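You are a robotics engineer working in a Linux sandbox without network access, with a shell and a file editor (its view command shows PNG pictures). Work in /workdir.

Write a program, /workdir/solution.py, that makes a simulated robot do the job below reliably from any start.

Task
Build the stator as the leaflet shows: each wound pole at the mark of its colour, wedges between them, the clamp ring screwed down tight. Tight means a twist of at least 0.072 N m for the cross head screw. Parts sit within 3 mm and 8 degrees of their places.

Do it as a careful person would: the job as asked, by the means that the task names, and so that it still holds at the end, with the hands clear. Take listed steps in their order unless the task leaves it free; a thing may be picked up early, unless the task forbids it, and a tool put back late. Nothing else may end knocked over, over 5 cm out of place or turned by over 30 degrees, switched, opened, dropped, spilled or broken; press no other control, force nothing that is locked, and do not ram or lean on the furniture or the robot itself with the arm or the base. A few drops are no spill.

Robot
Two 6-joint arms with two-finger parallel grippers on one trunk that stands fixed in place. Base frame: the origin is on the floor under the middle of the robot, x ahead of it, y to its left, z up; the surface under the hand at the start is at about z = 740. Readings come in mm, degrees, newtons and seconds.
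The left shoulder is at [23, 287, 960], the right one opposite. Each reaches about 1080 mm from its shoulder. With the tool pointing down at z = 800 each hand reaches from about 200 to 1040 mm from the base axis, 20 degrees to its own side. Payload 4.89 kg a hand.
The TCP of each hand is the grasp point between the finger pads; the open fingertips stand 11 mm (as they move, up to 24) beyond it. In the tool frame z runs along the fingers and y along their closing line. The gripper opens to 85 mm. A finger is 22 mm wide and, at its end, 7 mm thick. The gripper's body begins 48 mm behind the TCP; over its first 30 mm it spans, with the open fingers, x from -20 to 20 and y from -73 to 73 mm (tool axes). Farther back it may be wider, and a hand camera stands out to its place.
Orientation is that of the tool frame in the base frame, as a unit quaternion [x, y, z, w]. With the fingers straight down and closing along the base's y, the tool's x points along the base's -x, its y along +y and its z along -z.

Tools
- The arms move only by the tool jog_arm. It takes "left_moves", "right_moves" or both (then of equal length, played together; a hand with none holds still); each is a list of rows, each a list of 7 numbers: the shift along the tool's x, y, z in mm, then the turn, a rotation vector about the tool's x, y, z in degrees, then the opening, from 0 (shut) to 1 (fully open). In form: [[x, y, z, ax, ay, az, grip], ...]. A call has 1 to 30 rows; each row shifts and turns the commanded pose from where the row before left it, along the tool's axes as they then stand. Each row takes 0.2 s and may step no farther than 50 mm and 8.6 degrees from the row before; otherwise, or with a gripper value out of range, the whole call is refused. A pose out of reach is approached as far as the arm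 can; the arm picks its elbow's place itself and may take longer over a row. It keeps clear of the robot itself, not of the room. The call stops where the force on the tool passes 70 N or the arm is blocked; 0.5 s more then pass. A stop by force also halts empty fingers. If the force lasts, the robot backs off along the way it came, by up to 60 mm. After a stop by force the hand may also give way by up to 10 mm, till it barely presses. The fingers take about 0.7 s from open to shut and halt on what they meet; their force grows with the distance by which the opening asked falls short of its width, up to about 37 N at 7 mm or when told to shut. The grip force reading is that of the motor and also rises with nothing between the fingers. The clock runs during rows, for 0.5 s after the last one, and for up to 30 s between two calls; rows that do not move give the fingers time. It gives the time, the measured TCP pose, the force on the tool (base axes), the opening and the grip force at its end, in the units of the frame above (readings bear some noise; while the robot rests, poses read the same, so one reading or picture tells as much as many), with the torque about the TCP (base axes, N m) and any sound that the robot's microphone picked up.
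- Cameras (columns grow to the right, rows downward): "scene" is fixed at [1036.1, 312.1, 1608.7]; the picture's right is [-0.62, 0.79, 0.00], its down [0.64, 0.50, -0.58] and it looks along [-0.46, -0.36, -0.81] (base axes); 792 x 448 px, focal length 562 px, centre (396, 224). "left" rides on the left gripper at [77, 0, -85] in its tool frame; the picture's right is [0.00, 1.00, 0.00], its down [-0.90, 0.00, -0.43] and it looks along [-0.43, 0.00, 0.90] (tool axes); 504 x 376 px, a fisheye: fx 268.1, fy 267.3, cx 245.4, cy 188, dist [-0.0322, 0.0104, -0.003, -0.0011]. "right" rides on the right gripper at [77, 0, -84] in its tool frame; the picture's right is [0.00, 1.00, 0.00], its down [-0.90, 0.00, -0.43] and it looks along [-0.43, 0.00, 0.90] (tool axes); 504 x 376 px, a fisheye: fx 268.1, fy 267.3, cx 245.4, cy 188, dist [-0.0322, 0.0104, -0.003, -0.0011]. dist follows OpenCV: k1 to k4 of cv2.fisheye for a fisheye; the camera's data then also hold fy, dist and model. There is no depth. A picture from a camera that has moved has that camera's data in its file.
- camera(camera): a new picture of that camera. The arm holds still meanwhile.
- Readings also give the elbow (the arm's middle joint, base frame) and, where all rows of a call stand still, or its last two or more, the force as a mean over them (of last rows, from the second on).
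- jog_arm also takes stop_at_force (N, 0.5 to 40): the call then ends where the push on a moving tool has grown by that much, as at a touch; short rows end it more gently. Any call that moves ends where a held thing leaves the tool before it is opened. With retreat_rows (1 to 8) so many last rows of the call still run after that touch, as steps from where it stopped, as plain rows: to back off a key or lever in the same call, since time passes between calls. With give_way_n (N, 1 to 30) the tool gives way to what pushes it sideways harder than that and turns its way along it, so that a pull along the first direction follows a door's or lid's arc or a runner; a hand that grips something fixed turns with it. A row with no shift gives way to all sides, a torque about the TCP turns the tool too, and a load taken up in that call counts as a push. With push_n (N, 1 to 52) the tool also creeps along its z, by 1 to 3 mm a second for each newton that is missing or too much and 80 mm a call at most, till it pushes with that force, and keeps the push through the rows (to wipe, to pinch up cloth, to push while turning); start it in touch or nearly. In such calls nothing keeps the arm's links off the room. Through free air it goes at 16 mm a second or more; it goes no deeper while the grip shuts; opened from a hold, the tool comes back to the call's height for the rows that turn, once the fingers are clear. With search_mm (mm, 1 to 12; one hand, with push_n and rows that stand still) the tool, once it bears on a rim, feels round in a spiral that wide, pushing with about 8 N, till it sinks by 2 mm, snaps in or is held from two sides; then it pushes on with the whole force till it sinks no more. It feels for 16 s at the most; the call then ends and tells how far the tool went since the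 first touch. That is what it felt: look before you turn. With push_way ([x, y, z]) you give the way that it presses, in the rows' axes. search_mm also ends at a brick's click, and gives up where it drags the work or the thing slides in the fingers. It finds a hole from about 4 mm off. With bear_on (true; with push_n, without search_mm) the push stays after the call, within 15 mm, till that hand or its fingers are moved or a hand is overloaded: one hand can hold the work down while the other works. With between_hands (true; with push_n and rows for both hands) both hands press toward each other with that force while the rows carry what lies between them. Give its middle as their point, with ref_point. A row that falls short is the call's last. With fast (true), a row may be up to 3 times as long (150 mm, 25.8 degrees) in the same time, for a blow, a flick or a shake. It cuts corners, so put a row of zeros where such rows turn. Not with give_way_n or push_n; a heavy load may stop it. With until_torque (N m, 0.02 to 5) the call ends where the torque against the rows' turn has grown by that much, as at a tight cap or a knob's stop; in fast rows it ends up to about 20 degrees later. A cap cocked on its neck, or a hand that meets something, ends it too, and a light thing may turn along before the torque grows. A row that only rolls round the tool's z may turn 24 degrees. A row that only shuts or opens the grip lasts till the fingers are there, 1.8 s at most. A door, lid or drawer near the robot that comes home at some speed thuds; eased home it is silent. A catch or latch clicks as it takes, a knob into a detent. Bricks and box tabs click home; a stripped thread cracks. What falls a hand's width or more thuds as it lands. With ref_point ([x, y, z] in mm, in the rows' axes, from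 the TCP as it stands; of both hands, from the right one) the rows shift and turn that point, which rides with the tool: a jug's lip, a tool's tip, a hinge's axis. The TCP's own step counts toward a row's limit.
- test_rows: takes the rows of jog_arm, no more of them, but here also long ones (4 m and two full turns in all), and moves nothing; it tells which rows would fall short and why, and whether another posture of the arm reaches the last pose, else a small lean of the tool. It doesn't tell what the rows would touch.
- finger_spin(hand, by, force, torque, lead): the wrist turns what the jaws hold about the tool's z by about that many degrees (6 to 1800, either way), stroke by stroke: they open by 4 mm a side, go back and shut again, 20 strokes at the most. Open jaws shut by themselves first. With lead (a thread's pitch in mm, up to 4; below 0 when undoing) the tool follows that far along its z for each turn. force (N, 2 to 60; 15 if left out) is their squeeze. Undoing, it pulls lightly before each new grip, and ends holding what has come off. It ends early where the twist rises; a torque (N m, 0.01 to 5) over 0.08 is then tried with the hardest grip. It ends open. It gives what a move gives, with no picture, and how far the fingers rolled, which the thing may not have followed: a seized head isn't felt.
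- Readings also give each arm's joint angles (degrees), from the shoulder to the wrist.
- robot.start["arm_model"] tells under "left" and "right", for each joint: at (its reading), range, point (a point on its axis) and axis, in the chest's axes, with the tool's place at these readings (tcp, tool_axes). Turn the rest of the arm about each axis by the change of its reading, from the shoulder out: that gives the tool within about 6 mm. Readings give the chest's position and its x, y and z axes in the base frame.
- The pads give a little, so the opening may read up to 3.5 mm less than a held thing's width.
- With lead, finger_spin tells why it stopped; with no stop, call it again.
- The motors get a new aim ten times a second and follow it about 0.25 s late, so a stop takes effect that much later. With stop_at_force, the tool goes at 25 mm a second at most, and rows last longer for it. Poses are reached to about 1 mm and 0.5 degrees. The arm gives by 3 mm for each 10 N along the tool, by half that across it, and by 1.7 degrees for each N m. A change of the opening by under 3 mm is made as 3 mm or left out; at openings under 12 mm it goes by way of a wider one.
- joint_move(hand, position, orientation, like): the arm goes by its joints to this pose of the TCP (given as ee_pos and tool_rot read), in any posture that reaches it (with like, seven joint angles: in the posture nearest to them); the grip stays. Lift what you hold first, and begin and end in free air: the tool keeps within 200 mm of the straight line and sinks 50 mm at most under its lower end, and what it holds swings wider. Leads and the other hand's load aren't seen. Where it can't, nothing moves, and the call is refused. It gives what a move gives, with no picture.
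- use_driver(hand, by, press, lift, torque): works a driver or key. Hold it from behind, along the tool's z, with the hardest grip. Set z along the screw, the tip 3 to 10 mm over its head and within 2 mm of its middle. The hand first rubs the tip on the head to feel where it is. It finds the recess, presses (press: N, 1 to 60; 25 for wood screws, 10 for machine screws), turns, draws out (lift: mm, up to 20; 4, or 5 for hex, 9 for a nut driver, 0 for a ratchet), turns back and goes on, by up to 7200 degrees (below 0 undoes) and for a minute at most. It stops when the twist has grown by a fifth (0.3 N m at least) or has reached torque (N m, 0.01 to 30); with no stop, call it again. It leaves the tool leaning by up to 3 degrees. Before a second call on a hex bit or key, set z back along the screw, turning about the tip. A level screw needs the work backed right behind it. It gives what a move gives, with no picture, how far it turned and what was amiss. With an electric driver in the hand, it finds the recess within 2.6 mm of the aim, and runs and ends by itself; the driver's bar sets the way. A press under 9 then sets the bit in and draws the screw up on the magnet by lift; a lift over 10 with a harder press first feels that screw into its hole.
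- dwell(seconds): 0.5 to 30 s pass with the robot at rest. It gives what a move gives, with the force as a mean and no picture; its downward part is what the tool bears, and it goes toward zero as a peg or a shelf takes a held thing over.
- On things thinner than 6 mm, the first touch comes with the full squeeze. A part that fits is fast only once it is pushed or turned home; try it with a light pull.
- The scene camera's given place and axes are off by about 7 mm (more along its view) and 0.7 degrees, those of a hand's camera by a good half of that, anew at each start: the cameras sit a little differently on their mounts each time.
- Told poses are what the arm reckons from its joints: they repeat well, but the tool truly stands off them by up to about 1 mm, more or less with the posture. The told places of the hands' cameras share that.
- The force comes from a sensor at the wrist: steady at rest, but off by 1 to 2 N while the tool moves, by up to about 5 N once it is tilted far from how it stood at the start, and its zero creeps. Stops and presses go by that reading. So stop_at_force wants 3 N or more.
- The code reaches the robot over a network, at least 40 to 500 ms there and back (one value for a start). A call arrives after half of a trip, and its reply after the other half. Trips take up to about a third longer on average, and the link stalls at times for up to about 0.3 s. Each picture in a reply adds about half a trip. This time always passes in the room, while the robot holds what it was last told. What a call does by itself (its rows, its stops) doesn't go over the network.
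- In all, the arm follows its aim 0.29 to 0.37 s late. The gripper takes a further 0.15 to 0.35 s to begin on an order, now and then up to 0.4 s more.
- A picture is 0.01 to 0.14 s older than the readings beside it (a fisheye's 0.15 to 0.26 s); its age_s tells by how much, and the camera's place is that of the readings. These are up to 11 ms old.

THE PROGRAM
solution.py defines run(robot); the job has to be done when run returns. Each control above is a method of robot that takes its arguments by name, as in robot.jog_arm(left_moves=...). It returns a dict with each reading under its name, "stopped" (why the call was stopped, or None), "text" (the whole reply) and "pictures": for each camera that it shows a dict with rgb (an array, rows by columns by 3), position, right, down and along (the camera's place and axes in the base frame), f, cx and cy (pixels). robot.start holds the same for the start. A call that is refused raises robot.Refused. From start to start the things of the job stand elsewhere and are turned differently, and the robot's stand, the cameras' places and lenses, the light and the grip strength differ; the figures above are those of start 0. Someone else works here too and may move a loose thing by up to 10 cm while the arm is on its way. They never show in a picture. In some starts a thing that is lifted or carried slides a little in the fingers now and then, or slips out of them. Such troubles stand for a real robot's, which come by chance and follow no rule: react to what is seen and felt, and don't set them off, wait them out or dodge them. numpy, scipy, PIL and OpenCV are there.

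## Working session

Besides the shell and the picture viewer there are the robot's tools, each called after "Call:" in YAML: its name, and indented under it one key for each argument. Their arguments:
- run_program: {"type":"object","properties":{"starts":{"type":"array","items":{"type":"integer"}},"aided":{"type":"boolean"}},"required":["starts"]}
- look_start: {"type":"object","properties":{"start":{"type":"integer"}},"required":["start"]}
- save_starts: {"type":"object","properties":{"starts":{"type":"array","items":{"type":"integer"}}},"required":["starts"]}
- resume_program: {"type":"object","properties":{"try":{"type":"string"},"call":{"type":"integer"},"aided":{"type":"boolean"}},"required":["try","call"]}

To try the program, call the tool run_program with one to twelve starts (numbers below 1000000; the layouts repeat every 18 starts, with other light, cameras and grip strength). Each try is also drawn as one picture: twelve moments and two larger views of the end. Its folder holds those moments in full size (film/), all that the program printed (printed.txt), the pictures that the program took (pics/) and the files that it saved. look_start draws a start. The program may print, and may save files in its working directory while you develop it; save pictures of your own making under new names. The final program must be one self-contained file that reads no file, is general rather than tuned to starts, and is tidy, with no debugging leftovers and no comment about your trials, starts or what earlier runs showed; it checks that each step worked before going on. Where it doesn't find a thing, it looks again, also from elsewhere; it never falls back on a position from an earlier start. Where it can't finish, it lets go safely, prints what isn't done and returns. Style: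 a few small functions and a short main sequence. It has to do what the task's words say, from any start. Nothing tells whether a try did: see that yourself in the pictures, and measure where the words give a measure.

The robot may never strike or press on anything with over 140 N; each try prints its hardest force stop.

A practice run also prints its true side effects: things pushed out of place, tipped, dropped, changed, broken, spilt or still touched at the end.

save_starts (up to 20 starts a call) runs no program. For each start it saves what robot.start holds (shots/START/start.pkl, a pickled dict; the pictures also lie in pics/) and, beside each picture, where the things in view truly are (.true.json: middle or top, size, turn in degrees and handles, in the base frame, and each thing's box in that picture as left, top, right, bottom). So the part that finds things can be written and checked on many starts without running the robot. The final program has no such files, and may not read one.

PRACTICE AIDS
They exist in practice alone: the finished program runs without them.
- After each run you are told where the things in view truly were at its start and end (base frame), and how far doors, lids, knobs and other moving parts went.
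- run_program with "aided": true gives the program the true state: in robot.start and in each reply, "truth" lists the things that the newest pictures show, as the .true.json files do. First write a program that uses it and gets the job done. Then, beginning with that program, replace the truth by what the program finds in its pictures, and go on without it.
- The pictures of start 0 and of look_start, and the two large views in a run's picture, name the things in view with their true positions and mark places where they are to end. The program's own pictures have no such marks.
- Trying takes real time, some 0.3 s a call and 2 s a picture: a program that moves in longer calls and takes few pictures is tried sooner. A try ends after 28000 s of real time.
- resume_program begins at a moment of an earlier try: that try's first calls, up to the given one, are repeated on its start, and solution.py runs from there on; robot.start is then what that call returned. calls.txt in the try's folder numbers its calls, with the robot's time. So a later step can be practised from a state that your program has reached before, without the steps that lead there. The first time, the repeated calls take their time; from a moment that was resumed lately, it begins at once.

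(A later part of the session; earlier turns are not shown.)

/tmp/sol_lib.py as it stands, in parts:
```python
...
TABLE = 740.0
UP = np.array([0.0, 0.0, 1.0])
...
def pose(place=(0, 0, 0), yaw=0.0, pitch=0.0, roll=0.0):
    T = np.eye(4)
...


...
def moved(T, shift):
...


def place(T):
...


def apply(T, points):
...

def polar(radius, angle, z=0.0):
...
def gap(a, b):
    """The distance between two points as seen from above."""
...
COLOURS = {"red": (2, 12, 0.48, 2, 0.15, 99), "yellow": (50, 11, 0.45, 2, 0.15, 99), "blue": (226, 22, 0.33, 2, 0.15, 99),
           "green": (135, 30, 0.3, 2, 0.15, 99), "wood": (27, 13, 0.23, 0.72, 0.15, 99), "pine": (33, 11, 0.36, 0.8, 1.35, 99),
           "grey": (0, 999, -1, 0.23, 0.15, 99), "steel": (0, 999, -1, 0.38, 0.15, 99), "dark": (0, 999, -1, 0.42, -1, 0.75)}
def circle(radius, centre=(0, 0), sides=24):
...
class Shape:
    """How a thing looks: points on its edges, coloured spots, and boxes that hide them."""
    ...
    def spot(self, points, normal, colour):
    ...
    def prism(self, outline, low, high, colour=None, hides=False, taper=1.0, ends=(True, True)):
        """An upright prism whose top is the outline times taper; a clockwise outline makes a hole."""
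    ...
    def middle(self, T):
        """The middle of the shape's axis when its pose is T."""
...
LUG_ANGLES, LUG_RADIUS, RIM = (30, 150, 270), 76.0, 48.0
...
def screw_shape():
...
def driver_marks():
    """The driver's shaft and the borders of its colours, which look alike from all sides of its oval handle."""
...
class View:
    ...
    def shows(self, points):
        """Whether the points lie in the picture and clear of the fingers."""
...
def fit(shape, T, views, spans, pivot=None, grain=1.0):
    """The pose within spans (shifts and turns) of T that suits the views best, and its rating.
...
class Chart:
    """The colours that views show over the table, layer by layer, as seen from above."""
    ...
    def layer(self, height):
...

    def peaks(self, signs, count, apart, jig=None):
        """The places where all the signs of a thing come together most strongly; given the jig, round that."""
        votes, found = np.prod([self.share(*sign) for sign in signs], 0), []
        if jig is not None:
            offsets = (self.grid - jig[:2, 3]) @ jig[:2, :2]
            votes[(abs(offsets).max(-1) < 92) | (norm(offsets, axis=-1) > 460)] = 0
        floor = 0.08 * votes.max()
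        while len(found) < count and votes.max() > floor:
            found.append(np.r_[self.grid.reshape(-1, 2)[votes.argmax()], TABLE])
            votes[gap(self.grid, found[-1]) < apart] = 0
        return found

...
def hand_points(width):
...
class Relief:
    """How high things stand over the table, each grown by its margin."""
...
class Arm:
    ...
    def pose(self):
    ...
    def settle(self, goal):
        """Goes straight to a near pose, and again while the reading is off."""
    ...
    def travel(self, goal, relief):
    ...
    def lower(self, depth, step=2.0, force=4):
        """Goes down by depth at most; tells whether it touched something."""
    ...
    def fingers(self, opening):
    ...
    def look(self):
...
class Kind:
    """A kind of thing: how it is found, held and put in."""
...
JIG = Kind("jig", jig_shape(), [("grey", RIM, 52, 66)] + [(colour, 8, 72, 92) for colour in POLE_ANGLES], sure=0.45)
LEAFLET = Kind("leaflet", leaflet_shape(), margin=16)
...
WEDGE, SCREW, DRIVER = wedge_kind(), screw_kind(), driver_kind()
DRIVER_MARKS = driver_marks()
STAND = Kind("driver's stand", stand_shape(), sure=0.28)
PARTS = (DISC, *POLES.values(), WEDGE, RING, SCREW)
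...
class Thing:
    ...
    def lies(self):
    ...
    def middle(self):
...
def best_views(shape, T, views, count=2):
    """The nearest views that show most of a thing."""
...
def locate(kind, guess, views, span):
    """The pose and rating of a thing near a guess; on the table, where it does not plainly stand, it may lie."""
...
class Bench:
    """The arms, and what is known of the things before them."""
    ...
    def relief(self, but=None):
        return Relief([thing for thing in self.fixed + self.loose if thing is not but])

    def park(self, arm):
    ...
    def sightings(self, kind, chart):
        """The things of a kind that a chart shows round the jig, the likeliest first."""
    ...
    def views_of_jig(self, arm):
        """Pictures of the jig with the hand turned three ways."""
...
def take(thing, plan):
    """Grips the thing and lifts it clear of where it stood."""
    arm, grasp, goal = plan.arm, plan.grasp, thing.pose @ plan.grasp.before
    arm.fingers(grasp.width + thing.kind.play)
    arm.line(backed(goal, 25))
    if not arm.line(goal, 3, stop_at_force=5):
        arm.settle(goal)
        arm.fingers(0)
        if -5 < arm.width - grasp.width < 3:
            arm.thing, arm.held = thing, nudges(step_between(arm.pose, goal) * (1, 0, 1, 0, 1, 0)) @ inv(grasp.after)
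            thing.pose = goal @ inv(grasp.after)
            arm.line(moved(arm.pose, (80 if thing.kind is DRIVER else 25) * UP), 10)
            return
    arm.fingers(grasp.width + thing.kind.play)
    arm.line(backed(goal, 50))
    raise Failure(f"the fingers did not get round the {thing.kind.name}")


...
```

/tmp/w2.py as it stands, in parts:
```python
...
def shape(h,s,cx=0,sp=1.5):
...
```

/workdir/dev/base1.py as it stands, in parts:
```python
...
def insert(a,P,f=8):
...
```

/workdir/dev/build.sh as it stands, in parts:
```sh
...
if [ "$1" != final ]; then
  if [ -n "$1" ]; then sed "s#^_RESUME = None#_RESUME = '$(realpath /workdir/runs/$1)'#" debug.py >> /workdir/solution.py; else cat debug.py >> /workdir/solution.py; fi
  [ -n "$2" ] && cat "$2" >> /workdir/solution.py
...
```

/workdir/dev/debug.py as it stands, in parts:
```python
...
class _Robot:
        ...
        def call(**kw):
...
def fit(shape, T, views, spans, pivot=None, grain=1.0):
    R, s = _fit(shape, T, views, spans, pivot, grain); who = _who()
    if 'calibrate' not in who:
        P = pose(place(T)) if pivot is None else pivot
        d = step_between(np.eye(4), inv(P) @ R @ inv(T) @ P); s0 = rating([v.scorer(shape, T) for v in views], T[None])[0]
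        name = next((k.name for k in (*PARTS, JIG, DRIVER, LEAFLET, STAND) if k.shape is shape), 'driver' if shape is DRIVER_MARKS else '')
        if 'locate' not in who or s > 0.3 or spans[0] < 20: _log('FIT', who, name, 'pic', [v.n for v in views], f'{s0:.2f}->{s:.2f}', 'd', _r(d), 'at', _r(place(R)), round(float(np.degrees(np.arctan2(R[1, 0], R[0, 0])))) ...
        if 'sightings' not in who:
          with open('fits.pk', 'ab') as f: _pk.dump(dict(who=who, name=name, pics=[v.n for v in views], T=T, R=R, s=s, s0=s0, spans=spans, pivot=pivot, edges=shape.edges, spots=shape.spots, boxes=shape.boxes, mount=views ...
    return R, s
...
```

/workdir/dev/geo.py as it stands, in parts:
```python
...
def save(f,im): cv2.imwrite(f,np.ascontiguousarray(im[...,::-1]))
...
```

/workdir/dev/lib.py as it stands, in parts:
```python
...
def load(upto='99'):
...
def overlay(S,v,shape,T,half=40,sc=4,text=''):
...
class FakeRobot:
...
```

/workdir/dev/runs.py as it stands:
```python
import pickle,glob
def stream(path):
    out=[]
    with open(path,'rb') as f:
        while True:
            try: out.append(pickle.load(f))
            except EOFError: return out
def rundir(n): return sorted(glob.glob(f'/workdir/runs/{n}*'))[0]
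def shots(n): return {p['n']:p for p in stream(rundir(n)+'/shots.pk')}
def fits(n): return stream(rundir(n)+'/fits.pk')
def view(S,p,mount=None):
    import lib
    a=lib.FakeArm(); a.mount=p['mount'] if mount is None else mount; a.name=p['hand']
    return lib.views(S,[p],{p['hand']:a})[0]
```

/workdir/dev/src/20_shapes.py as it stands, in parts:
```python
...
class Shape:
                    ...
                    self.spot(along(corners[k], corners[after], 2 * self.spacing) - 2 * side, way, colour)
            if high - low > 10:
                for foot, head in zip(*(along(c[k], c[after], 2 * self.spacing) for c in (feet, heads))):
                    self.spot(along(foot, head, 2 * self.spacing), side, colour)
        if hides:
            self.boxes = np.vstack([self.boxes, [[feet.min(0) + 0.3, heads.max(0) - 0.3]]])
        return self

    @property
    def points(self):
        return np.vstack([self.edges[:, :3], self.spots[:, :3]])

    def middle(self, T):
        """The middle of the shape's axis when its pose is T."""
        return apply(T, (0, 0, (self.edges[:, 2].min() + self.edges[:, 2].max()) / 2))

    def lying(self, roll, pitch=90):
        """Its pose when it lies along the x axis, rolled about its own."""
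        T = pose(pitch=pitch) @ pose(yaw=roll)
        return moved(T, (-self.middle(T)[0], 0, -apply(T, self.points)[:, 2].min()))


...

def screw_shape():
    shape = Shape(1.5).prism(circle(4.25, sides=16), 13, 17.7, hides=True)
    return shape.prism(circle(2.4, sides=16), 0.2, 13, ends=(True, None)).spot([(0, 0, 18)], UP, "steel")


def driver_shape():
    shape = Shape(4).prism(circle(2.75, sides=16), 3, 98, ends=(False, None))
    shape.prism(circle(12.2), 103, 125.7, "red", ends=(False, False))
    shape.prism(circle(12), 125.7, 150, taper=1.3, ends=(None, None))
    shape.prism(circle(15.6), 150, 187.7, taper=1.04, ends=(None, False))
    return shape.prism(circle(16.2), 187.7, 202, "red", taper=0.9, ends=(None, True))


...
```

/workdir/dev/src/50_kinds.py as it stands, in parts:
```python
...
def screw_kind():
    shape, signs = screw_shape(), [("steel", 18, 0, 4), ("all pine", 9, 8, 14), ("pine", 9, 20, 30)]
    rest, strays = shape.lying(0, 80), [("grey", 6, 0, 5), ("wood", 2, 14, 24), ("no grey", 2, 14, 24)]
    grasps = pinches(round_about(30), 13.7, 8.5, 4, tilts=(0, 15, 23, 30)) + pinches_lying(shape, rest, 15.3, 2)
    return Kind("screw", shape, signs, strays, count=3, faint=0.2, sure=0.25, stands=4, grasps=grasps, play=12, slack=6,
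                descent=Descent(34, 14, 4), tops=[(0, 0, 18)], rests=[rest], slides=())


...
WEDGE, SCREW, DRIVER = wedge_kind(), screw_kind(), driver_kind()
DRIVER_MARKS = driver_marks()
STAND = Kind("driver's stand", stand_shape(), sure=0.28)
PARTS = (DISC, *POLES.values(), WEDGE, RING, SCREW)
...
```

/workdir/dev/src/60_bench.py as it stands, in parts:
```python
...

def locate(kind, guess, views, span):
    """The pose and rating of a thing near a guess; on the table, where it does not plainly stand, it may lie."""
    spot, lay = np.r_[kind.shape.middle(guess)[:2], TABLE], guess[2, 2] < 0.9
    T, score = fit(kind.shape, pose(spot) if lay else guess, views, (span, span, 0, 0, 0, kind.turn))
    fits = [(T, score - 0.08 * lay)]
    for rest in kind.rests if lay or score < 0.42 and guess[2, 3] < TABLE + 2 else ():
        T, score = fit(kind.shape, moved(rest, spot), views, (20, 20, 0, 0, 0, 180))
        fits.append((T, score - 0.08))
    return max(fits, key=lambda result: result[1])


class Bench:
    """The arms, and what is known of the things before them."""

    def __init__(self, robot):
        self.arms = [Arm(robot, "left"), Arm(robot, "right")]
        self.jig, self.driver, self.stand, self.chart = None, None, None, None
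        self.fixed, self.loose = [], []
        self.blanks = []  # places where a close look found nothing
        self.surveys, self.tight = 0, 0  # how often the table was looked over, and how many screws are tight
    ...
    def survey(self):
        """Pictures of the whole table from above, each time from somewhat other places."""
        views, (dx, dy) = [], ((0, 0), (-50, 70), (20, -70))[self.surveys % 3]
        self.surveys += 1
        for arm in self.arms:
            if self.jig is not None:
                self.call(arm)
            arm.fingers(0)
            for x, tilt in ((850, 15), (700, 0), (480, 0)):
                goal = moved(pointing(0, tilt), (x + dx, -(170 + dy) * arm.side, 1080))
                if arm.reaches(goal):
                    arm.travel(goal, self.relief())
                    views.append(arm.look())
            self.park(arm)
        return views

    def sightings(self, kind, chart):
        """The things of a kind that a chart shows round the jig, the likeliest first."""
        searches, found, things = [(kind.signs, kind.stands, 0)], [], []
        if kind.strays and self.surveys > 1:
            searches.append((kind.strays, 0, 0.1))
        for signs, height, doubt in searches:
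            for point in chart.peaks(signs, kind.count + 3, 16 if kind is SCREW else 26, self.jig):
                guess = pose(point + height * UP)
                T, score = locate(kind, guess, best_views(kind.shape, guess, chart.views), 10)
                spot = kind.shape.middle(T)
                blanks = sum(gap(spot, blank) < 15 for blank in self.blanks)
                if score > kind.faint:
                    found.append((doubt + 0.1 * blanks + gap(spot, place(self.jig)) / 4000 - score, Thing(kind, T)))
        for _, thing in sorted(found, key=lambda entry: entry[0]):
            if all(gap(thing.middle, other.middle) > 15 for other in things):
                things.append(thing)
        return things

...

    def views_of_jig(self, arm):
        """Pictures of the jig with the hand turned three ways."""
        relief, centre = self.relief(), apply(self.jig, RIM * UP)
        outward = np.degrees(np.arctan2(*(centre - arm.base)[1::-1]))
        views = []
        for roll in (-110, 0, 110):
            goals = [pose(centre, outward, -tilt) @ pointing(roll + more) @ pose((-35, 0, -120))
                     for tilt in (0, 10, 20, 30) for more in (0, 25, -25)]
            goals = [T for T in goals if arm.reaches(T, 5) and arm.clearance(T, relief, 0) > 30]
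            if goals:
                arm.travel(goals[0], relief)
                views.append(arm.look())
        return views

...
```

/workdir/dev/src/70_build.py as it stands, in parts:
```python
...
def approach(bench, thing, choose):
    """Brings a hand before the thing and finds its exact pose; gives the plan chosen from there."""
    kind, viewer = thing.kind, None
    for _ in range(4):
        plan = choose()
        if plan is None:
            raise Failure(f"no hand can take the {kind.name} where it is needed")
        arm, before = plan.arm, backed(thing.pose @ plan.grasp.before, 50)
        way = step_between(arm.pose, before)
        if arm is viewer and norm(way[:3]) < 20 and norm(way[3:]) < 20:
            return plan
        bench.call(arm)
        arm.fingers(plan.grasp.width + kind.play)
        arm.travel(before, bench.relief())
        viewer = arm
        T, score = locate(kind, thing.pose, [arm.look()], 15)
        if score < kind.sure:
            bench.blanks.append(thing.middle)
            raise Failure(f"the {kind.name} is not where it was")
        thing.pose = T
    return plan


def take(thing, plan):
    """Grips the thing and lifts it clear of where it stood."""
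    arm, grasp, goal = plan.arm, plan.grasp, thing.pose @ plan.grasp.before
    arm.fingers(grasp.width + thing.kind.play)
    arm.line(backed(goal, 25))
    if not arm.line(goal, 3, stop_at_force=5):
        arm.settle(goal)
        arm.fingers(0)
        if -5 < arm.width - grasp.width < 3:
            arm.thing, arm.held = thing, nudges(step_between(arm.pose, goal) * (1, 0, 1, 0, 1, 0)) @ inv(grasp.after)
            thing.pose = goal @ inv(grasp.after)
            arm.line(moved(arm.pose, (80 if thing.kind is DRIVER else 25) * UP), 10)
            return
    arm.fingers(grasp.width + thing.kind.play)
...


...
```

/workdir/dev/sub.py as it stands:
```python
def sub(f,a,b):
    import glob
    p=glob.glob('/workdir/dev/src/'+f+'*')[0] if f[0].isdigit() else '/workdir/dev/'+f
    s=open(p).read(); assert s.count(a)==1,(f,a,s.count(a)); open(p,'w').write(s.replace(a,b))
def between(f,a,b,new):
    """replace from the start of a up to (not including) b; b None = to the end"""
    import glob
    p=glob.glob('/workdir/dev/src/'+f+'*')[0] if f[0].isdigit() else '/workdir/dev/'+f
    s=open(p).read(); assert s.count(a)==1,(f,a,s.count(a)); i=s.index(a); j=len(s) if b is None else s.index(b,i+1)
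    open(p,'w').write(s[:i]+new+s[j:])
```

View /tmp/m.png

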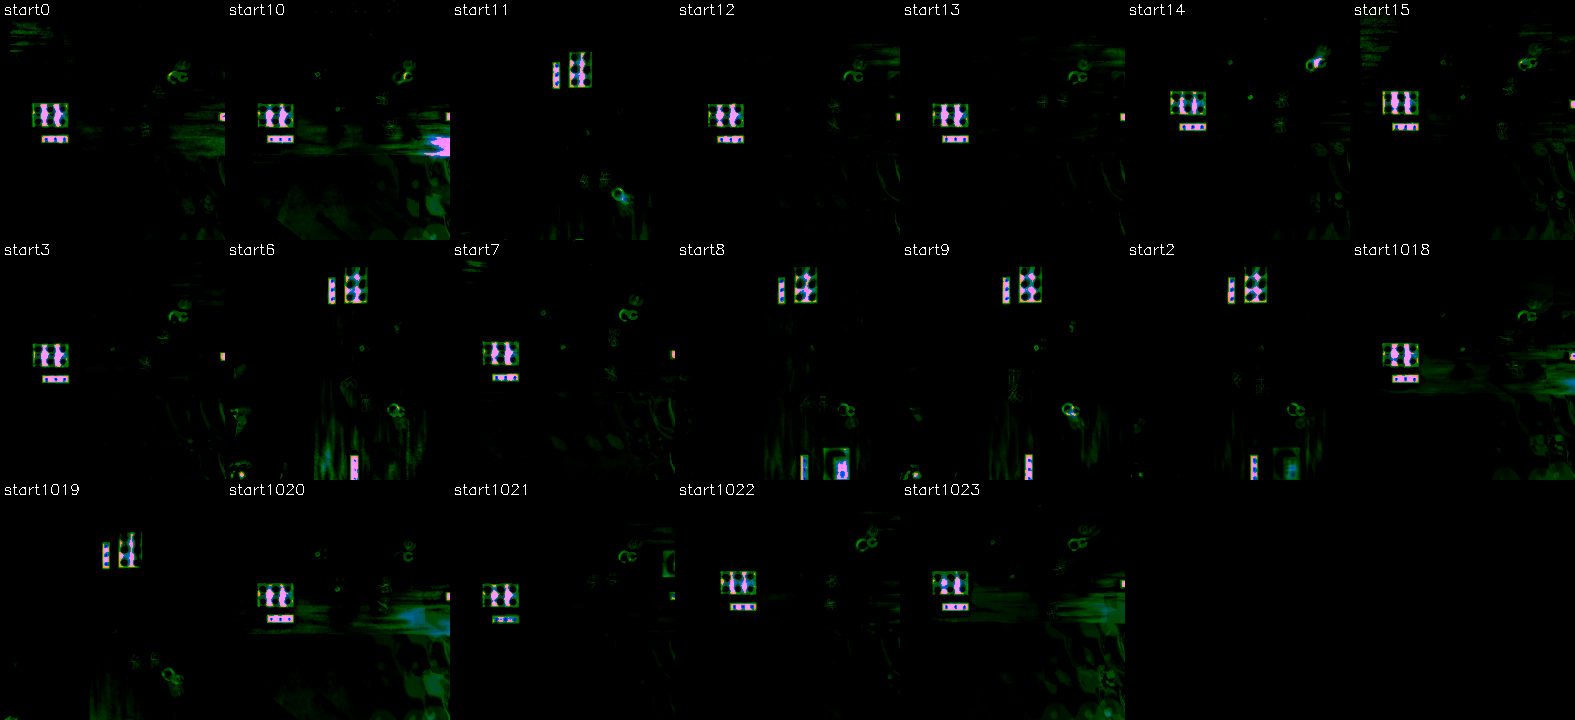

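```bash
cd /workdir; python3 - <<'E'
import sys; sys.path.insert(0,'dev')
from sub import *
sub('30','''    def peaks(''','''    def holders(self):
        """The pine holders as a shape, from its points alone."""
        cells = self.grid[self.layer(12)["pine"] > 0.7]
        return Shape(self.CELL).spot(np.c_[cells, np.full(len(cells), TABLE + 25)], UP, "pine")

    def peaks(''')
sub('60','''        return Relief([thing for thing in self.fixed + self.loose if thing is not but])
''','''        """What stands in a hand's way; the holders are low, and count only for a thing that lies."""
        holders = [Thing(Kind("holders", self.chart.holders()), np.eye(4))] if but and but.lies else []
        return Relief([thing for thing in self.fixed + self.loose + holders if thing is not but])
''')
sub('70','''        arm.settle(goal)
        arm.fingers(0)
''','''        arm.settle(goal)
        if apply(goal, hand_points(round(grasp.width)))[:, 2].min() < TABLE + 2.5:
            arm.lower(4, 1)
        arm.fingers(0)
''')
E
cat > /tmp/w6.py <<'E'
import sys,glob,time; sys.path.insert(0,'/workdir/dev')
import runs, lib, numpy as np, re, cv2, pickle
S=lib.load()
from sol_lib import *
def bench_of(state):
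    st=pickle.load(open('/workdir/runs/'+state,'rb')); b=Bench(lib.FakeRobot()); K={k.name:k for k in (*PARTS,JIG,DRIVER,LEAFLET,STAND)}
    b.jig=st['jig']; b.fixed,b.loose=([Thing(K[n],T) for n,T in st[k]] for k in ('fixed','loose')); b.driver=b.fixed[2]; b.stand=b.fixed[3]; b.surveys=2
    return b
def show(b,ch,kind):
    log=[]; f=S.locate
    def loc(k,g,v,s):
        r=f(k,g,v,s); log.append(r); return r
    S.locate=loc; t=time.time(); L=b.sightings(kind,ch); S.locate=f
    print('  ',kind.name,f'{time.time()-t:.0f}s',[(np.round(x.middle).astype(int).tolist(),'L%d'%np.degrees(np.arctan2(x.pose[1,2],x.pose[0,2])) if x.lies else 'S',round(float([s for T,s in log if T is x.pose][0]),2)) for x in L])
if __name__=='__main__':
  b=bench_of('031_start1023/state210.pkl')
  for run,ks in (('034',(48,54,60)),('031_start1023',(49,56,62))):
    P=runs.shots(run)
    for k in ks:
        ch=Chart([runs.view(S,P[n]) for n in range(k,k+6)]); print(run,k)
        for kind in (WEDGE,SCREW)[run!='034':]: show(b,ch,kind)
E
OMP_NUM_THREADS=1 python3 /tmp/w6.py
```

```text
034 48
   wedge 4s [([795, -159, 772], 'S', 0.57), ([720, 7, 772], 'S', 0.53), ([643, -19, 768], 'S', 0.6), ([893, -186, 747], 'L-82', 0.57), ([743, -11, 745], 'L76', 0.54), ([863, -199, 745], 'L75', 0.48), ([715, -9, 772], 'S', 0.35)]
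   screw 2s [([770, -251, 749], 'S', 0.34), ([564, 11, 749], 'S', 0.3), ([374, -208, 749], 'S', 0.29), ([678, -15, 749], 'S', 0.24), ([663, -295, 749], 'S', 0.23)]
034 54
   wedge 4s [([718, 5, 772], 'S', 0.61), ([644, -19, 772], 'S', 0.52), ([796, -155, 772], 'S', 0.51), ([892, -184, 747], 'L-82', 0.58), ([862, -197, 745], 'L75', 0.53), ([742, -10, 745], 'L76', 0.49), ([883, -168, 771], 'S', 0.33)]
   screw 2s [([564, 10, 749], 'S', 0.36), ([770, -250, 749], 'S', 0.33), ([669, -13, 749], 'S', 0.3), ([278, -428, 749], 'S', 0.23), ([278, -181, 749], 'S', 0.21), ([278, -347, 749], 'S', 0.21)]
034 60
   wedge 4s [([795, -158, 772], 'S', 0.64), ([718, 4, 772], 'S', 0.53), ([643, -18, 772], 'S', 0.5), ([862, -198, 745], 'L75', 0.52), ([892, -185, 747], 'L-82', 0.5), ([866, -181, 771], 'S', 0.38), ([742, -11, 745], 'L77', 0.46)]
   screw 2s [([770, -248, 749], 'S', 0.36), ([559, 10, 744], 'L0', 0.29), ([674, -16, 749], 'S', 0.26), ([277, 19, 749], 'S', 0.22), ([280, -34, 749], 'S', 0.2)]
031_start1023 49
   screw 2s [([541, 0, 749], 'S', 0.44), ([678, -298, 749], 'S', 0.24), ([1019, 110, 749], 'S', 0.24)]
031_start1023 56
   screw 2s [([542, 3, 749], 'S', 0.29), ([279, -427, 749], 'S', 0.25), ([278, -183, 749], 'S', 0.21), ([278, -351, 749], 'S', 0.22), ([278, -328, 749], 'S', 0.2)]
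031_start1023 62
   screw 2s [([539, 0, 749], 'S', 0.27), ([278, 30, 749], 'S', 0.22), ([278, 13, 749], 'S', 0.21), ([279, -55, 749], 'S', 0.2)]
```

```bash
cd /workdir; cat > /tmp/w7.py <<'E'
import sys,glob,time; sys.path.insert(0,'/workdir/dev')
import runs, lib, numpy as np, re, cv2, pickle
S=lib.load()
from sol_lib import *
from geo import save,tile
P=runs.shots('034'); ims=[]
for n,c in ((72,(772,-256)),(67,(772,-256)),(76,(560,9)),(77,(560,9)),(66,(675,-20)),(77,(675,-20)),(71,(675,-20))):
    v=runs.view(S,P[n]); g=pose((c[0]+3,c[1]-4,740))
    T,s=fit(SCREW.shape,g,[v],(15,15,0,0,0,0)); U,u=fit(SCREW.shape,moved(SCREW.rests[0],place(g)),[v],(20,20,0,0,0,180))
    print(n,c,round(s,2),SCREW.shape.middle(T).round(1),round(u,2),SCREW.shape.middle(U).round(1),np.degrees(np.arctan2(U[1,2],U[0,2])).round())
    ims+=[lib.overlay(S,v,SCREW.shape,X,25,6,f'{n} {x:.2f}') for X,x in ((T,s),(U,u))]
ims+=[0*ims[0]]*(-len(ims)%5)
from PIL import Image; Image.fromarray(np.vstack([np.hstack(ims[i:i+5]) for i in range(0,len(ims),5)])).save('/tmp/m.png')
E
OMP_NUM_THREADS=1 python3 /tmp/w7.py
```

```text
72 (772, -256) 0.27 [ 767.2 -258.4  749. ] 0.34 [ 769.3 -255.9  743.8] 110.0
67 (772, -256) 0.22 [ 766.1 -252.1  749. ] 0.33 [ 771.2 -254.6  743.8] -70.0
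76 (560, 9) 0.23 [573.9   9.9 749. ] 0.38 [560.2  10.9 743.8] -8.0
77 (560, 9) 0.29 [561.6  15.1 749. ] 0.29 [559.6  10.3 743.8] 159.0
66 (675, -20) 0.25 [674.7 -17.  749. ] 0.28 [672.5 -18.9 743.8] -57.0
77 (675, -20) 0.24 [663.7  -9.4 749. ] 0.36 [674.3 -18.8 743.8] 129.0
71 (675, -20) 0.2 [663.1 -39.2 749. ] 0.29 [684.7 -15.1 743.8] -157.0
```

View /tmp/m.png

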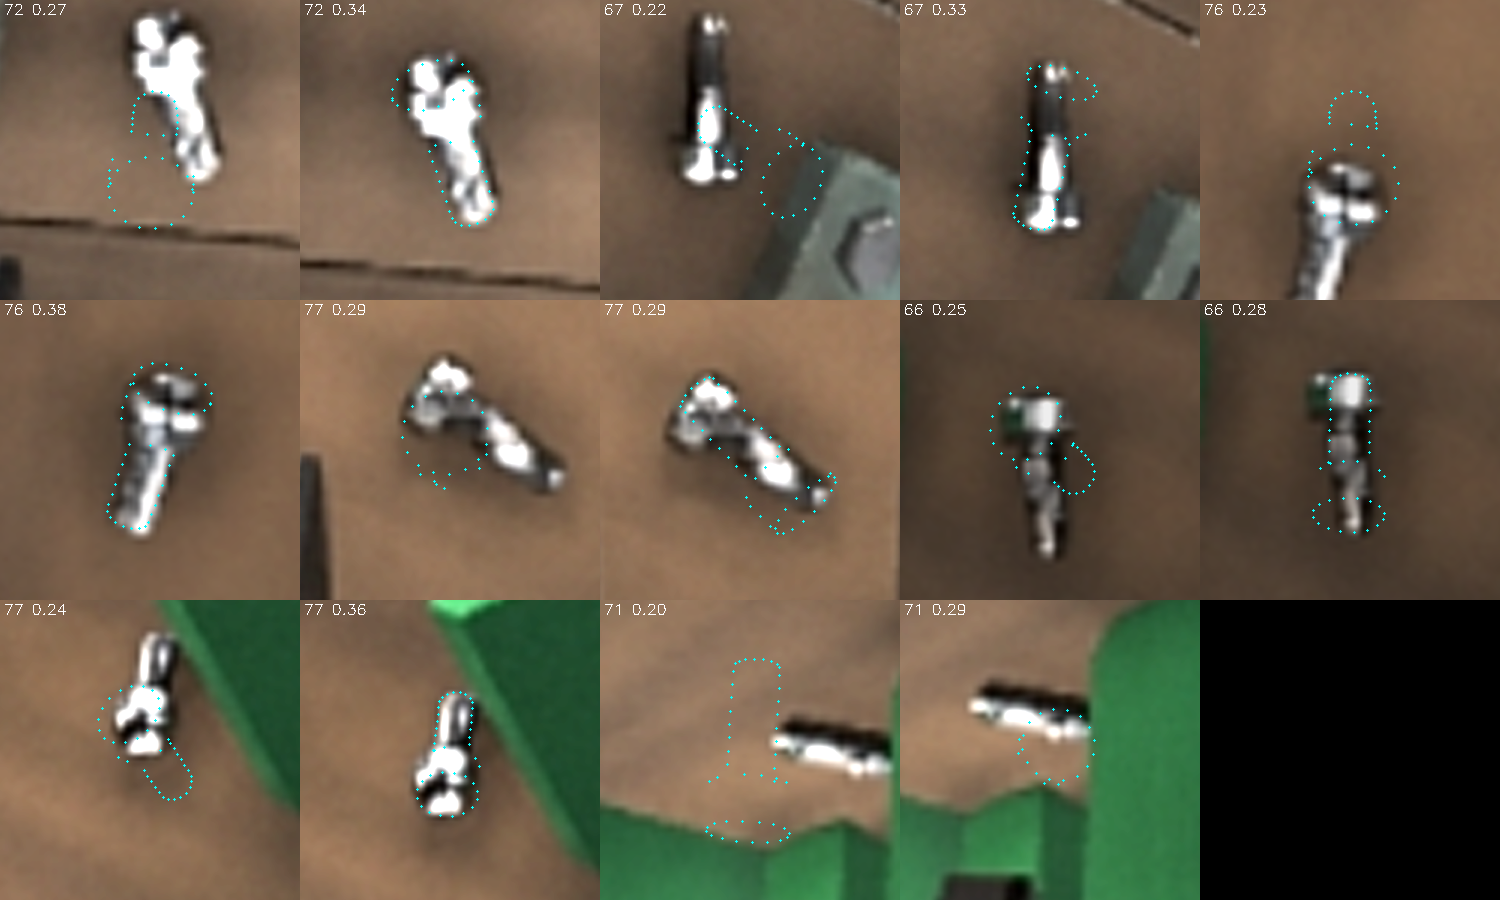

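```bash
cd /workdir; cat > /tmp/w8.py <<'E'
import sys,glob,time; sys.path.insert(0,'/workdir/dev')
import runs, lib, numpy as np, re, cv2, pickle
S=lib.load()
from sol_lib import *
P=runs.shots('034'); ims=[]
COLOURS['speck']=COLOURS['grey']
def speck(rgb,k=25,lo=0.15,hi=0.45):
    med=cv2.medianBlur(rgb,k).astype(np.float32); d=norm(rgb-med,axis=-1)/(norm(med,axis=-1)+10)
    return (np.clip((cv2.GaussianBlur(d,(0,0),0.8)-lo)/(hi-lo),0,1)*255).astype(np.uint8)
def shape(col,rh=3.9,rs=2.0):
    sh=screw_shape()
    for r,zs in ((rh,(13.6,15.3,17)),(rs,(1,4,7,10))):
        for z in zs:
            for a in range(0,360,30): sh.spot([polar(r,a,z)],polar(1,a),col)
    return sh
cases=((72,(772,-256),110),(67,(772,-256),110),(76,(560,9),-12),(77,(560,9),-12),(66,(675,-20),128),(77,(675,-20),128),(70,(772,-256),110),(74,(560,9),-12),(75,(560,9),-12))
V={}
for n,_,_ in cases:
    v=runs.view(S,P[n]); v.colours[-1]=speck(P[n]['rgb']); V[n]=v
for col in ('grey','steel','speck'):
  sh=shape(col); sh.boxes=sh.boxes[:0]; out=[]
  for n,c,yaw in cases:
    v=V[n]; g=pose((c[0]+3,c[1]-4,740))
    if not v.shows(place(g)[None])[0]: continue
    T,s=fit(sh,g,[v],(15,15,0,0,0,0))
    r=[fit(sh,pose((*c,740),y)@SCREW.rests[0],[v],(4,4,0,0,0,20)) for y in (yaw,yaw+180)]
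    out.append(f'{n}: up {s:.2f} ok {r[0][1]:.2f} flip {r[1][1]:.2f}')
    if col=='speck': ims+=[lib.overlay(S,v,sh,r[0][0],25,6,f'{n}')]; k=v.rgb; v.rgb=np.dstack([v.colours[-1]]*3)//2+40; ims+=[lib.overlay(S,v,sh,r[0][0],25,6,f'{n}')]; v.rgb=k
  print(col,' | '.join(out))
ims+=[0*ims[0]]*(-len(ims)%6)
from PIL import Image; Image.fromarray(np.vstack([np.hstack(ims[i:i+6]) for i in range(0,len(ims),6)])).save('/tmp/m.png')
E
OMP_NUM_THREADS=1 python3 /tmp/w8.py
```

```text
grey 72: up 0.35 ok 0.46 flip 0.34 | 67: up 0.21 ok 0.35 flip 0.35 | 76: up 0.32 ok 0.48 flip 0.30 | 77: up 0.38 ok 0.45 flip 0.35 | 66: up 0.27 ok 0.33 flip 0.32 | 77: up 0.26 ok 0.51 flip 0.35 | 70: up 0.31 ok 0.42 flip 0.31 | 74: up 0.31 ok 0.37 flip 0.33 | 75: up 0.22 ok 0.52 flip 0.31
steel 72: up 0.40 ok 0.49 flip 0.43 | 67: up 0.36 ok 0.40 flip 0.45 | 76: up 0.38 ok 0.50 flip 0.37 | 77: up 0.41 ok 0.50 flip 0.42 | 66: up 0.35 ok 0.41 flip 0.39 | 77: up 0.33 ok 0.53 flip 0.41 | 70: up 0.31 ok 0.45 flip 0.42 | 74: up 0.36 ok 0.44 flip 0.38 | 75: up 0.37 ok 0.56 flip 0.46
speck 72: up 0.35 ok 0.45 flip 0.33 | 67: up 0.26 ok 0.39 flip 0.39 | 76: up 0.33 ok 0.44 flip 0.29 | 77: up 0.39 ok 0.46 flip 0.35 | 66: up 0.26 ok 0.37 flip 0.36 | 77: up 0.27 ok 0.53 flip 0.36 | 70: up 0.31 ok 0.38 flip 0.31 | 74: up 0.37 ok 0.41 flip 0.39 | 75: up 0.23 ok 0.54 flip 0.30
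```

View /tmp/m.png

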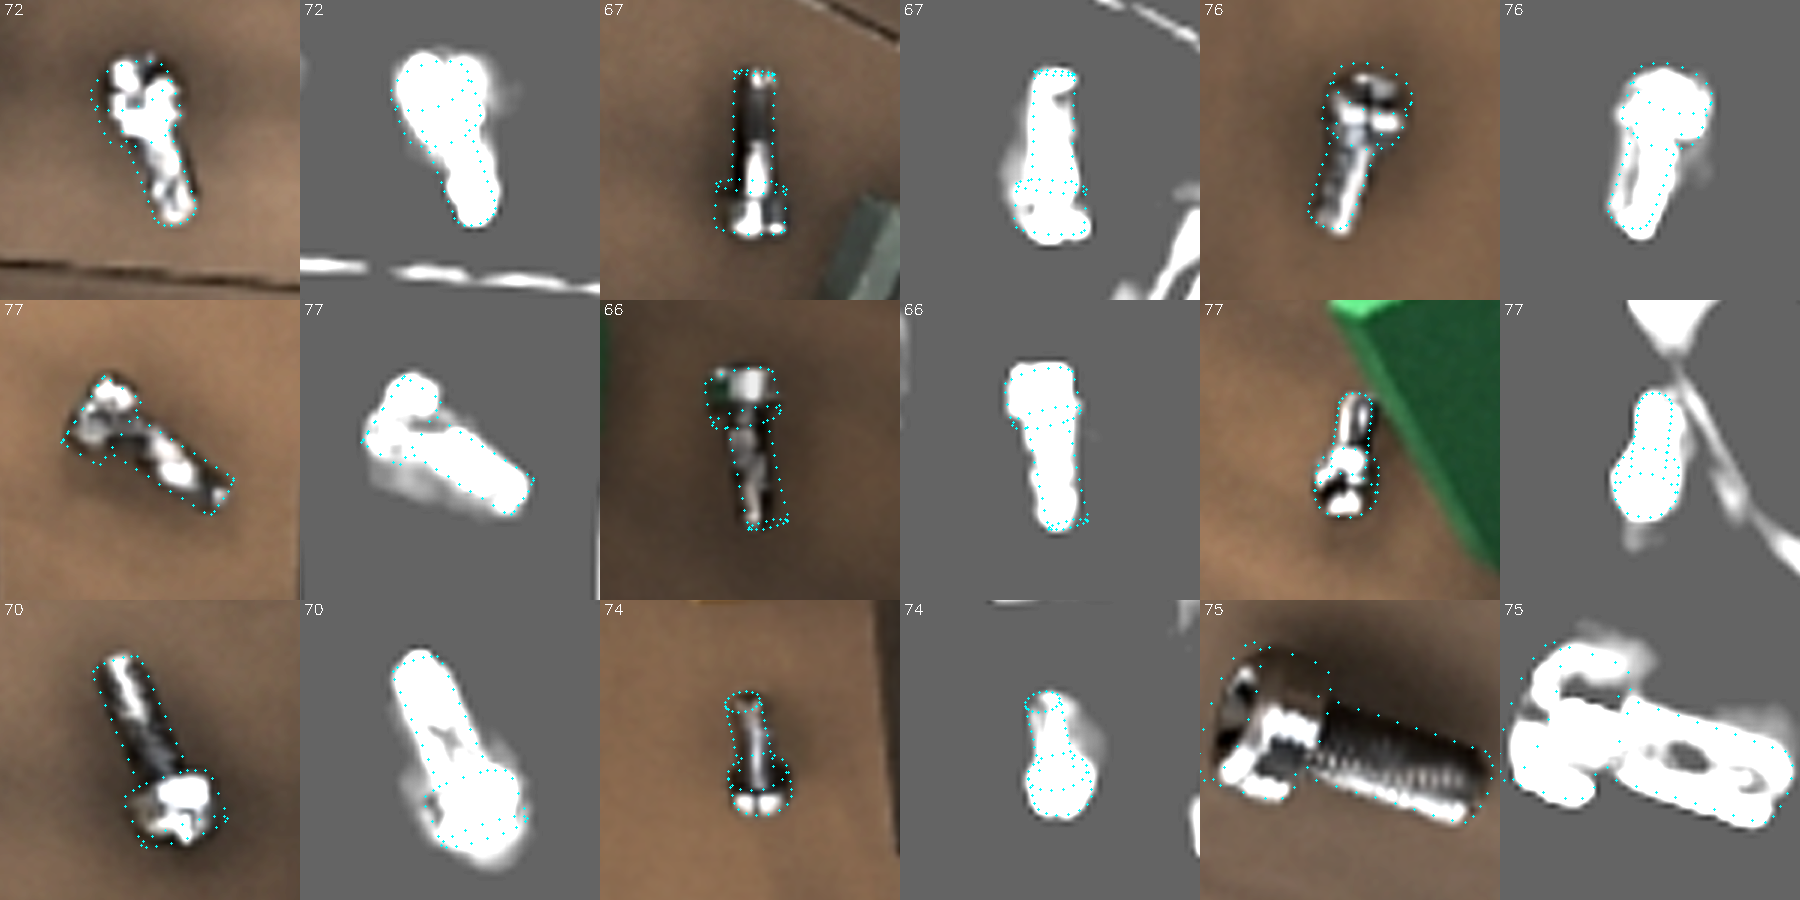

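```bash
cd /workdir; cat > /tmp/w9.py <<'E'
import sys,glob,time; sys.path.insert(0,'/workdir/dev')
import runs, lib, numpy as np, re, cv2, pickle
S=lib.load()
from sol_lib import *
def v2(box,rh=3.9,rs=2.0,col='grey',zs1=(13.6,15.3,17),zs2=(1,4,7,10)):
    sh=Shape(1.5).prism(circle(4.25, sides=16), 13, 17.7, hides=box).prism(circle(2.4, sides=16), 0.2, 13, ends=(True, None))
    for r,zs in ((rh,zs1),(rs,zs2)):
        for z in zs:
            for a in range(0,360,30): sh.spot([polar(r,a,z)],polar(1,a),col)
    return sh
SH={'old':screw_shape(),'v1':Shape(1.5).prism(circle(4.25, sides=16), 13, 17.7,'grey', hides=True).prism(circle(2.4, sides=16), 0.2, 13,'grey', ends=(True, None)),
 'v2':v2(False),'v3':v2(False).spot([polar(2,a,17.7) for a in range(0,360,30)],UP,'grey'),'v4':v2(False,zs2=(3,9)).spot([polar(2,a,17.7) for a in range(0,360,30)],UP,'grey')}
R={k:dict(a=[],h=[],e=[]) for k in SH}
for d in sorted(glob.glob('/workdir/runs/027*')+glob.glob('/workdir/runs/031*')+glob.glob('/workdir/runs/028*')):
    try: F=[f for f in runs.stream(d+'/fits.pk') if f['name']=='screw']
    except Exception: continue
    P={p['n']:p for p in runs.stream(d+'/shots.pk')}; done=set()
    for f in F:
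        n=f['pics'][0]
        if n in done: continue
        done.add(n); p=P[n]; v=runs.view(S,p,f['mount']); c=place(f['R'])+(0,0,9)
        t=[t for t in p['truth'] or [] if 'screw' in t['name'] and norm(t['centre']-c)<8]
        if not t: continue
        for k,sh in SH.items():
            T,s=fit(sh,f['T'],[v],f['spans'],f['pivot']); key='a' if 'locate' in f['who'] else 'h'
            R[k][key].append([*(place(T)-place(f['R']))[:2],s,gap(place(T),t[0]['centre'])])
            if key=='a':
                o=[t['centre'] for t in p['truth'] if 'screw' in t['name']]
                g=moved(f['R'],(25,25,0))
                R[k]['e'].append(fit(sh,g,[v],(10,10,0,0,0,0))[1])
for k,r in R.items():
    for key in 'ah':
        A=np.array(r[key]); print(k,key,len(A),'shift vs old',np.percentile(norm(A[:,:2],axis=1),[50,90,100]).round(1),'err',np.percentile(A[:,3],[50,90,100]).round(2),'rating',np.percentile(A[:,2],[0,10,50,100]).round(2))
    print(k,'beside',np.percentile(r['e'],[50,90,100]).round(2))
P=runs.shots('034')
cases=((72,(772,-256),110),(67,(772,-256),110),(76,(560,9),-12),(77,(560,9),-12),(66,(675,-20),128),(77,(675,-20),128),(70,(772,-256),110),(74,(560,9),-12),(75,(560,9),-12))
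for k,sh in SH.items():
  out=[]
  for n,c,yaw in cases:
    v=runs.view(S,P[n]); g=pose((c[0]+3,c[1]-4,740)); T,s=fit(sh,g,[v],(15,15,0,0,0,0))
    r=[fit(sh,pose((*c,740),y)@SCREW.rests[0],[v],(4,4,0,0,0,20)) for y in (yaw,yaw+180)]
    out.append(f'{s:.2f} {r[0][1]:.2f} {r[1][1]:.2f}')
  print(k,' | '.join(out))
E
OMP_NUM_THREADS=1 python3 /tmp/w9.py
```

```text
old a 26 shift vs old [0.  0.  0.1] err [0.96 2.06 2.54] rating [0.3  0.32 0.34 0.45]
old h 88 shift vs old [ 0.   0.8 12.1] err [ 1.43  3.86 10.23] rating [0.1  0.26 0.35 0.53]
old beside [0.19 0.26 0.31]
v1 a 26 shift vs old [0.1 1.3 2.1] err [1.41 1.99 2.28] rating [0.33 0.36 0.41 0.51]
v1 h 88 shift vs old [0.1 1.4 4.8] err [1.38 3.93 6.7 ] rating [0.16 0.26 0.44 0.67]
v1 beside [0.22 0.4  0.45]
v2 a 26 shift vs old [1.5 6.6 7. ] err [2.34 6.69 7.02] rating [0.3  0.32 0.39 0.46]
v2 h 88 shift vs old [0.3 2.5 6. ] err [1.74 5.62 7.58] rating [0.18 0.26 0.43 0.61]
v2 beside [0.25 0.4  0.44]
v3 a 26 shift vs old [0.4 1.5 1.7] err [1.39 2.38 2.68] rating [0.32 0.34 0.39 0.47]
v3 h 88 shift vs old [0.2 1.5 5.3] err [1.55 4.06 7.17] rating [0.18 0.26 0.43 0.62]
v3 beside [0.25 0.4  0.44]
v4 a 26 shift vs old [0.5 1.5 1.7] err [1.59 2.34 2.52] rating [0.34 0.36 0.41 0.48]
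v4 h 88 shift vs old [0.2 1.6 5.3] err [1.54 4.18 7.21] rating [0.18 0.27 0.44 0.61]
v4 beside [0.25 0.38 0.42]
old 0.27 0.34 0.15 | 0.22 0.13 0.32 | 0.23 0.38 0.15 | 0.29 0.20 0.28 | 0.25 0.12 0.27 | 0.24 0.36 0.16 | 0.33 0.30 0.13 | 0.31 0.17 0.28 | 0.28 0.48 0.18
v1 0.33 0.47 0.42 | 0.30 0.35 0.37 | 0.32 0.48 0.40 | 0.35 0.38 0.34 | 0.22 0.30 0.32 | 0.27 0.49 0.44 | 0.40 0.35 0.34 | 0.31 0.38 0.29 | 0.22 0.51 0.31
v2 0.35 0.46 0.34 | 0.21 0.35 0.35 | 0.33 0.48 0.30 | 0.38 0.45 0.35 | 0.27 0.33 0.32 | 0.26 0.51 0.35 | 0.16 0.42 0.31 | 0.31 0.37 0.33 | 0.22 0.52 0.31
v3 0.33 0.46 0.34 | 0.21 0.35 0.35 | 0.32 0.49 0.30 | 0.32 0.45 0.33 | 0.21 0.33 0.31 | 0.25 0.52 0.35 | 0.40 0.42 0.31 | 0.33 0.37 0.29 | 0.19 0.51 0.31
v4 0.34 0.46 0.32 | 0.22 0.36 0.34 | 0.30 0.49 0.25 | 0.31 0.44 0.31 | 0.24 0.33 0.30 | 0.28 0.51 0.33 | 0.40 0.42 0.29 | 0.32 0.38 0.28 | 0.17 0.50 0.29
```

```bash
cd /workdir; python3 - <<'E'
import sys; sys.path.insert(0,'dev')
from sub import *
between('20','def screw_shape','def driver_shape','''def screw_shape(bare=False):
    """A screw; only on the bare table does the colour of its sides set it off."""
    shape = Shape(1.5).prism(circle(4.25, sides=16), 13, 17.7, hides=not bare)
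    shape.prism(circle(2.4, sides=16), 0.2, 13, ends=(True, None))
    if not bare:
        return shape.spot([(0, 0, 18)], UP, "steel")
    for a in range(0, 360, 30):
        sides = [polar(radius, a, z) for radius, z in ((2, 3), (2, 9), (3.9, 13.6), (3.9, 15.3), (3.9, 17))]
        shape.spot(sides, polar(1, a), "grey").spot([polar(2, a, 17.7)], UP, "grey")
    return shape


''')
sub('50','''DRIVER_MARKS = driver_marks()
''','''DRIVER_MARKS, FALLEN_SCREW = driver_marks(), screw_shape(bare=True)
''')
sub('50','''    @property
    def middle(self):''','''    @property
    def fell(self):
        """Whether it lies, or stands on the table rather than in its holder."""
        return self.lies or self.pose[2, 3] < TABLE + self.kind.stands - 2

    @property
    def middle(self):''')
between('60','def locate(','class Bench','''def locate(guess, views, span):
    """The pose and rating of a thing near a guess; on the table, where it does not plainly stand, it may lie."""
    kind, spot = guess.kind, np.r_[guess.middle[:2], TABLE]
    shape = FALLEN_SCREW if kind is SCREW and guess.fell else kind.shape
    T, score = fit(shape, pose(spot) if guess.lies else guess.pose, views, (span, span, 0, 0, 0, kind.turn))
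    fits, span = [(T, score - 0.08 * guess.lies)], min(20, shape.edges[:, 2].max() * 0.6)
    for rest in kind.rests if guess.fell or score < 0.42 and not kind.stands else ():
        T, score = fit(shape, moved(rest, spot), views, (span, span, 0, 0, 0, 180))
        fits.append((T, score - 0.08))
    return max(fits, key=lambda result: result[1])


''')
sub('60','''                guess = pose(point + height * UP)
                T, score = locate(kind, guess, best_views(kind.shape, guess, chart.views), 10)
                spot = kind.shape.middle(T)
                blanks = sum(gap(spot, blank) < 15 for blank in self.blanks)
                if score > kind.faint:
                    found.append((doubt + 0.1 * blanks + gap(spot, place(self.jig)) / 4000 - score, Thing(kind, T)))
''','''                thing = Thing(kind, pose(point + height * UP))
                thing.pose, score = locate(thing, best_views(kind.shape, thing.pose, chart.views), 10)
                blanks = sum(gap(thing.middle, blank) < 15 for blank in self.blanks)
                if score > kind.faint:
                    found.append((doubt + 0.1 * blanks + gap(point, place(self.jig)) / 4000 - score, thing))
''')
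sub('60','''    def views_of_jig(self, arm):
        """Pictures of the jig with the hand turned three ways."""
        relief, centre = self.relief(), apply(self.jig, RIM * UP)
        outward = np.degrees(np.arctan2(*(centre - arm.base)[1::-1]))
        views = []
''','''    def views_round(self, arm, centre):
        """Pictures of a point with the hand turned three ways."""
        self.call(arm)
        relief, outward, views = self.relief(), np.degrees(np.arctan2(*(centre - arm.base)[1::-1])), []
''')
sub('60','''            self.call(arm)
            views += self.views_of_jig(arm)
''','''            views += self.views_round(arm, apply(self.jig, RIM * UP))
''')
sub('70','''    kind, viewer = thing.kind, None
''','''    kind, viewer, views = thing.kind, None, []
''')
sub('70','''        bench.call(arm)
        arm.fingers(plan.grasp.width + kind.play)
        arm.travel(before, bench.relief())
        viewer = arm
        T, score = locate(kind, thing.pose, [arm.look()], 15)
''','''        bench.call(arm)
        if thing.fell and not views:
            views = bench.views_round(arm, thing.middle)
        arm.fingers(plan.grasp.width + kind.play)
        arm.travel(before, bench.relief())
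        viewer = arm
        T, score = locate(thing, views + [arm.look()], 15)
''')
sub('70','if -5 < arm.width - grasp.width < 3:','if max(grasp.width - 5, 0.7 * grasp.width) < arm.width < grasp.width + 3:')
sub('debug.py',"'driver' if shape is DRIVER_MARKS else '')","'driver' if shape is DRIVER_MARKS else 'fscrew' if shape is FALLEN_SCREW else '')")
E
sed -i 's/def loc(k,g,v,s):/def loc(g,v,s):/; s/r=f(k,g,v,s)/r=f(g,v,s)/' /tmp/w6.py; OMP_NUM_THREADS=1 python3 /tmp/w6.py
```

```text
034 48
   wedge 5s [([795, -159, 772], 'S', 0.57), ([720, 7, 772], 'S', 0.53), ([643, -19, 768], 'S', 0.6), ([893, -186, 747], 'L-82', 0.57), ([743, -11, 745], 'L76', 0.54), ([863, -199, 745], 'L75', 0.48), ([715, -9, 772], 'S', 0.35)]
   screw 2s [([374, -207, 744], 'L0', 0.37), ([772, -255, 744], 'L120', 0.3), ([557, 10, 744], 'L-6', 0.29), ([664, -16, 744], 'L22', 0.24)]
034 54
   wedge 5s [([718, 5, 772], 'S', 0.61), ([644, -19, 772], 'S', 0.52), ([796, -155, 772], 'S', 0.51), ([892, -184, 747], 'L-82', 0.58), ([862, -197, 745], 'L76', 0.53), ([742, -10, 745], 'L76', 0.49), ([883, -168, 771], 'S', 0.33)]
   screw 2s [([770, -249, 749], 'S', 0.36), ([564, 10, 749], 'S', 0.37), ([669, -14, 749], 'S', 0.35), ([278, -181, 749], 'S', 0.37), ([280, -429, 749], 'S', 0.38), ([280, -346, 749], 'S', 0.33)]
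034 60
   wedge 5s [([795, -158, 772], 'S', 0.64), ([718, 4, 772], 'S', 0.53), ([643, -18, 772], 'S', 0.5), ([862, -198, 745], 'L75', 0.52), ([892, -185, 747], 'L-83', 0.5), ([866, -181, 771], 'S', 0.38), ([742, -11, 745], 'L77', 0.46)]
   screw 2s [([769, -248, 749], 'S', 0.44), ([271, -339, 749], 'S', 0.39), ([559, 10, 744], 'L-4', 0.31), ([278, 20, 749], 'S', 0.37), ([669, -14, 749], 'S', 0.27), ([278, -34, 749], 'S', 0.28)]
031_start1023 49
   screw 2s [([541, 0, 749], 'S', 0.48), ([670, -295, 749], 'S', 0.22), ([1020, 111, 749], 'S', 0.21)]
031_start1023 56
   screw 2s [([541, -1, 749], 'S', 0.37), ([279, -427, 749], 'S', 0.39), ([278, -183, 749], 'S', 0.37), ([278, -351, 749], 'S', 0.35), ([279, -223, 749], 'S', 0.34), ([278, -328, 744], 'L91', 0.33)]
031_start1023 62
   screw 2s [([279, 1, 749], 'S', 0.38), ([278, -344, 749], 'S', 0.37), ([278, 30, 749], 'S', 0.37), ([539, 0, 749], 'S', 0.29), ([278, -56, 749], 'S', 0.3)]
```

```bash
cd /workdir; python3 - <<'E'
import sys; sys.path.insert(0,'dev')
from sub import *
sub('50','[("grey", 6, 0, 5), ("wood", 2, 14, 24), ("no grey", 2, 14, 24)]','[("grey", 6, 0, 5), ("all wood", 2, 12, 20), ("all wood", 2, 20, 28), ("no grey", 2, 14, 24)]')
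E
sed -i 's/for kind in (WEDGE,SCREW)\[run!=.034.:\]:/for kind in (SCREW,):/' /tmp/w6.py; OMP_NUM_THREADS=1 python3 /tmp/w6.py
```

```text
034 48
   screw 2s [([374, -207, 744], 'L0', 0.37), ([772, -255, 744], 'L120', 0.3), ([557, 10, 744], 'L-6', 0.29), ([664, -16, 744], 'L22', 0.24)]
034 54
   screw 2s [([498, -162, 749], 'S', 0.41), ([770, -249, 749], 'S', 0.36), ([564, 10, 749], 'S', 0.37), ([669, -14, 749], 'S', 0.35)]
034 60
   screw 2s [([769, -248, 749], 'S', 0.43), ([497, -166, 749], 'S', 0.41), ([559, 10, 744], 'L-4', 0.31), ([669, -14, 749], 'S', 0.27)]
031_start1023 49
   screw 2s [([541, 0, 749], 'S', 0.48), ([670, -295, 749], 'S', 0.2), ([1020, 111, 749], 'S', 0.21)]
031_start1023 56
   screw 2s [([541, -1, 749], 'S', 0.37)]
031_start1023 62
   screw 2s [([539, 0, 749], 'S', 0.29)]
```

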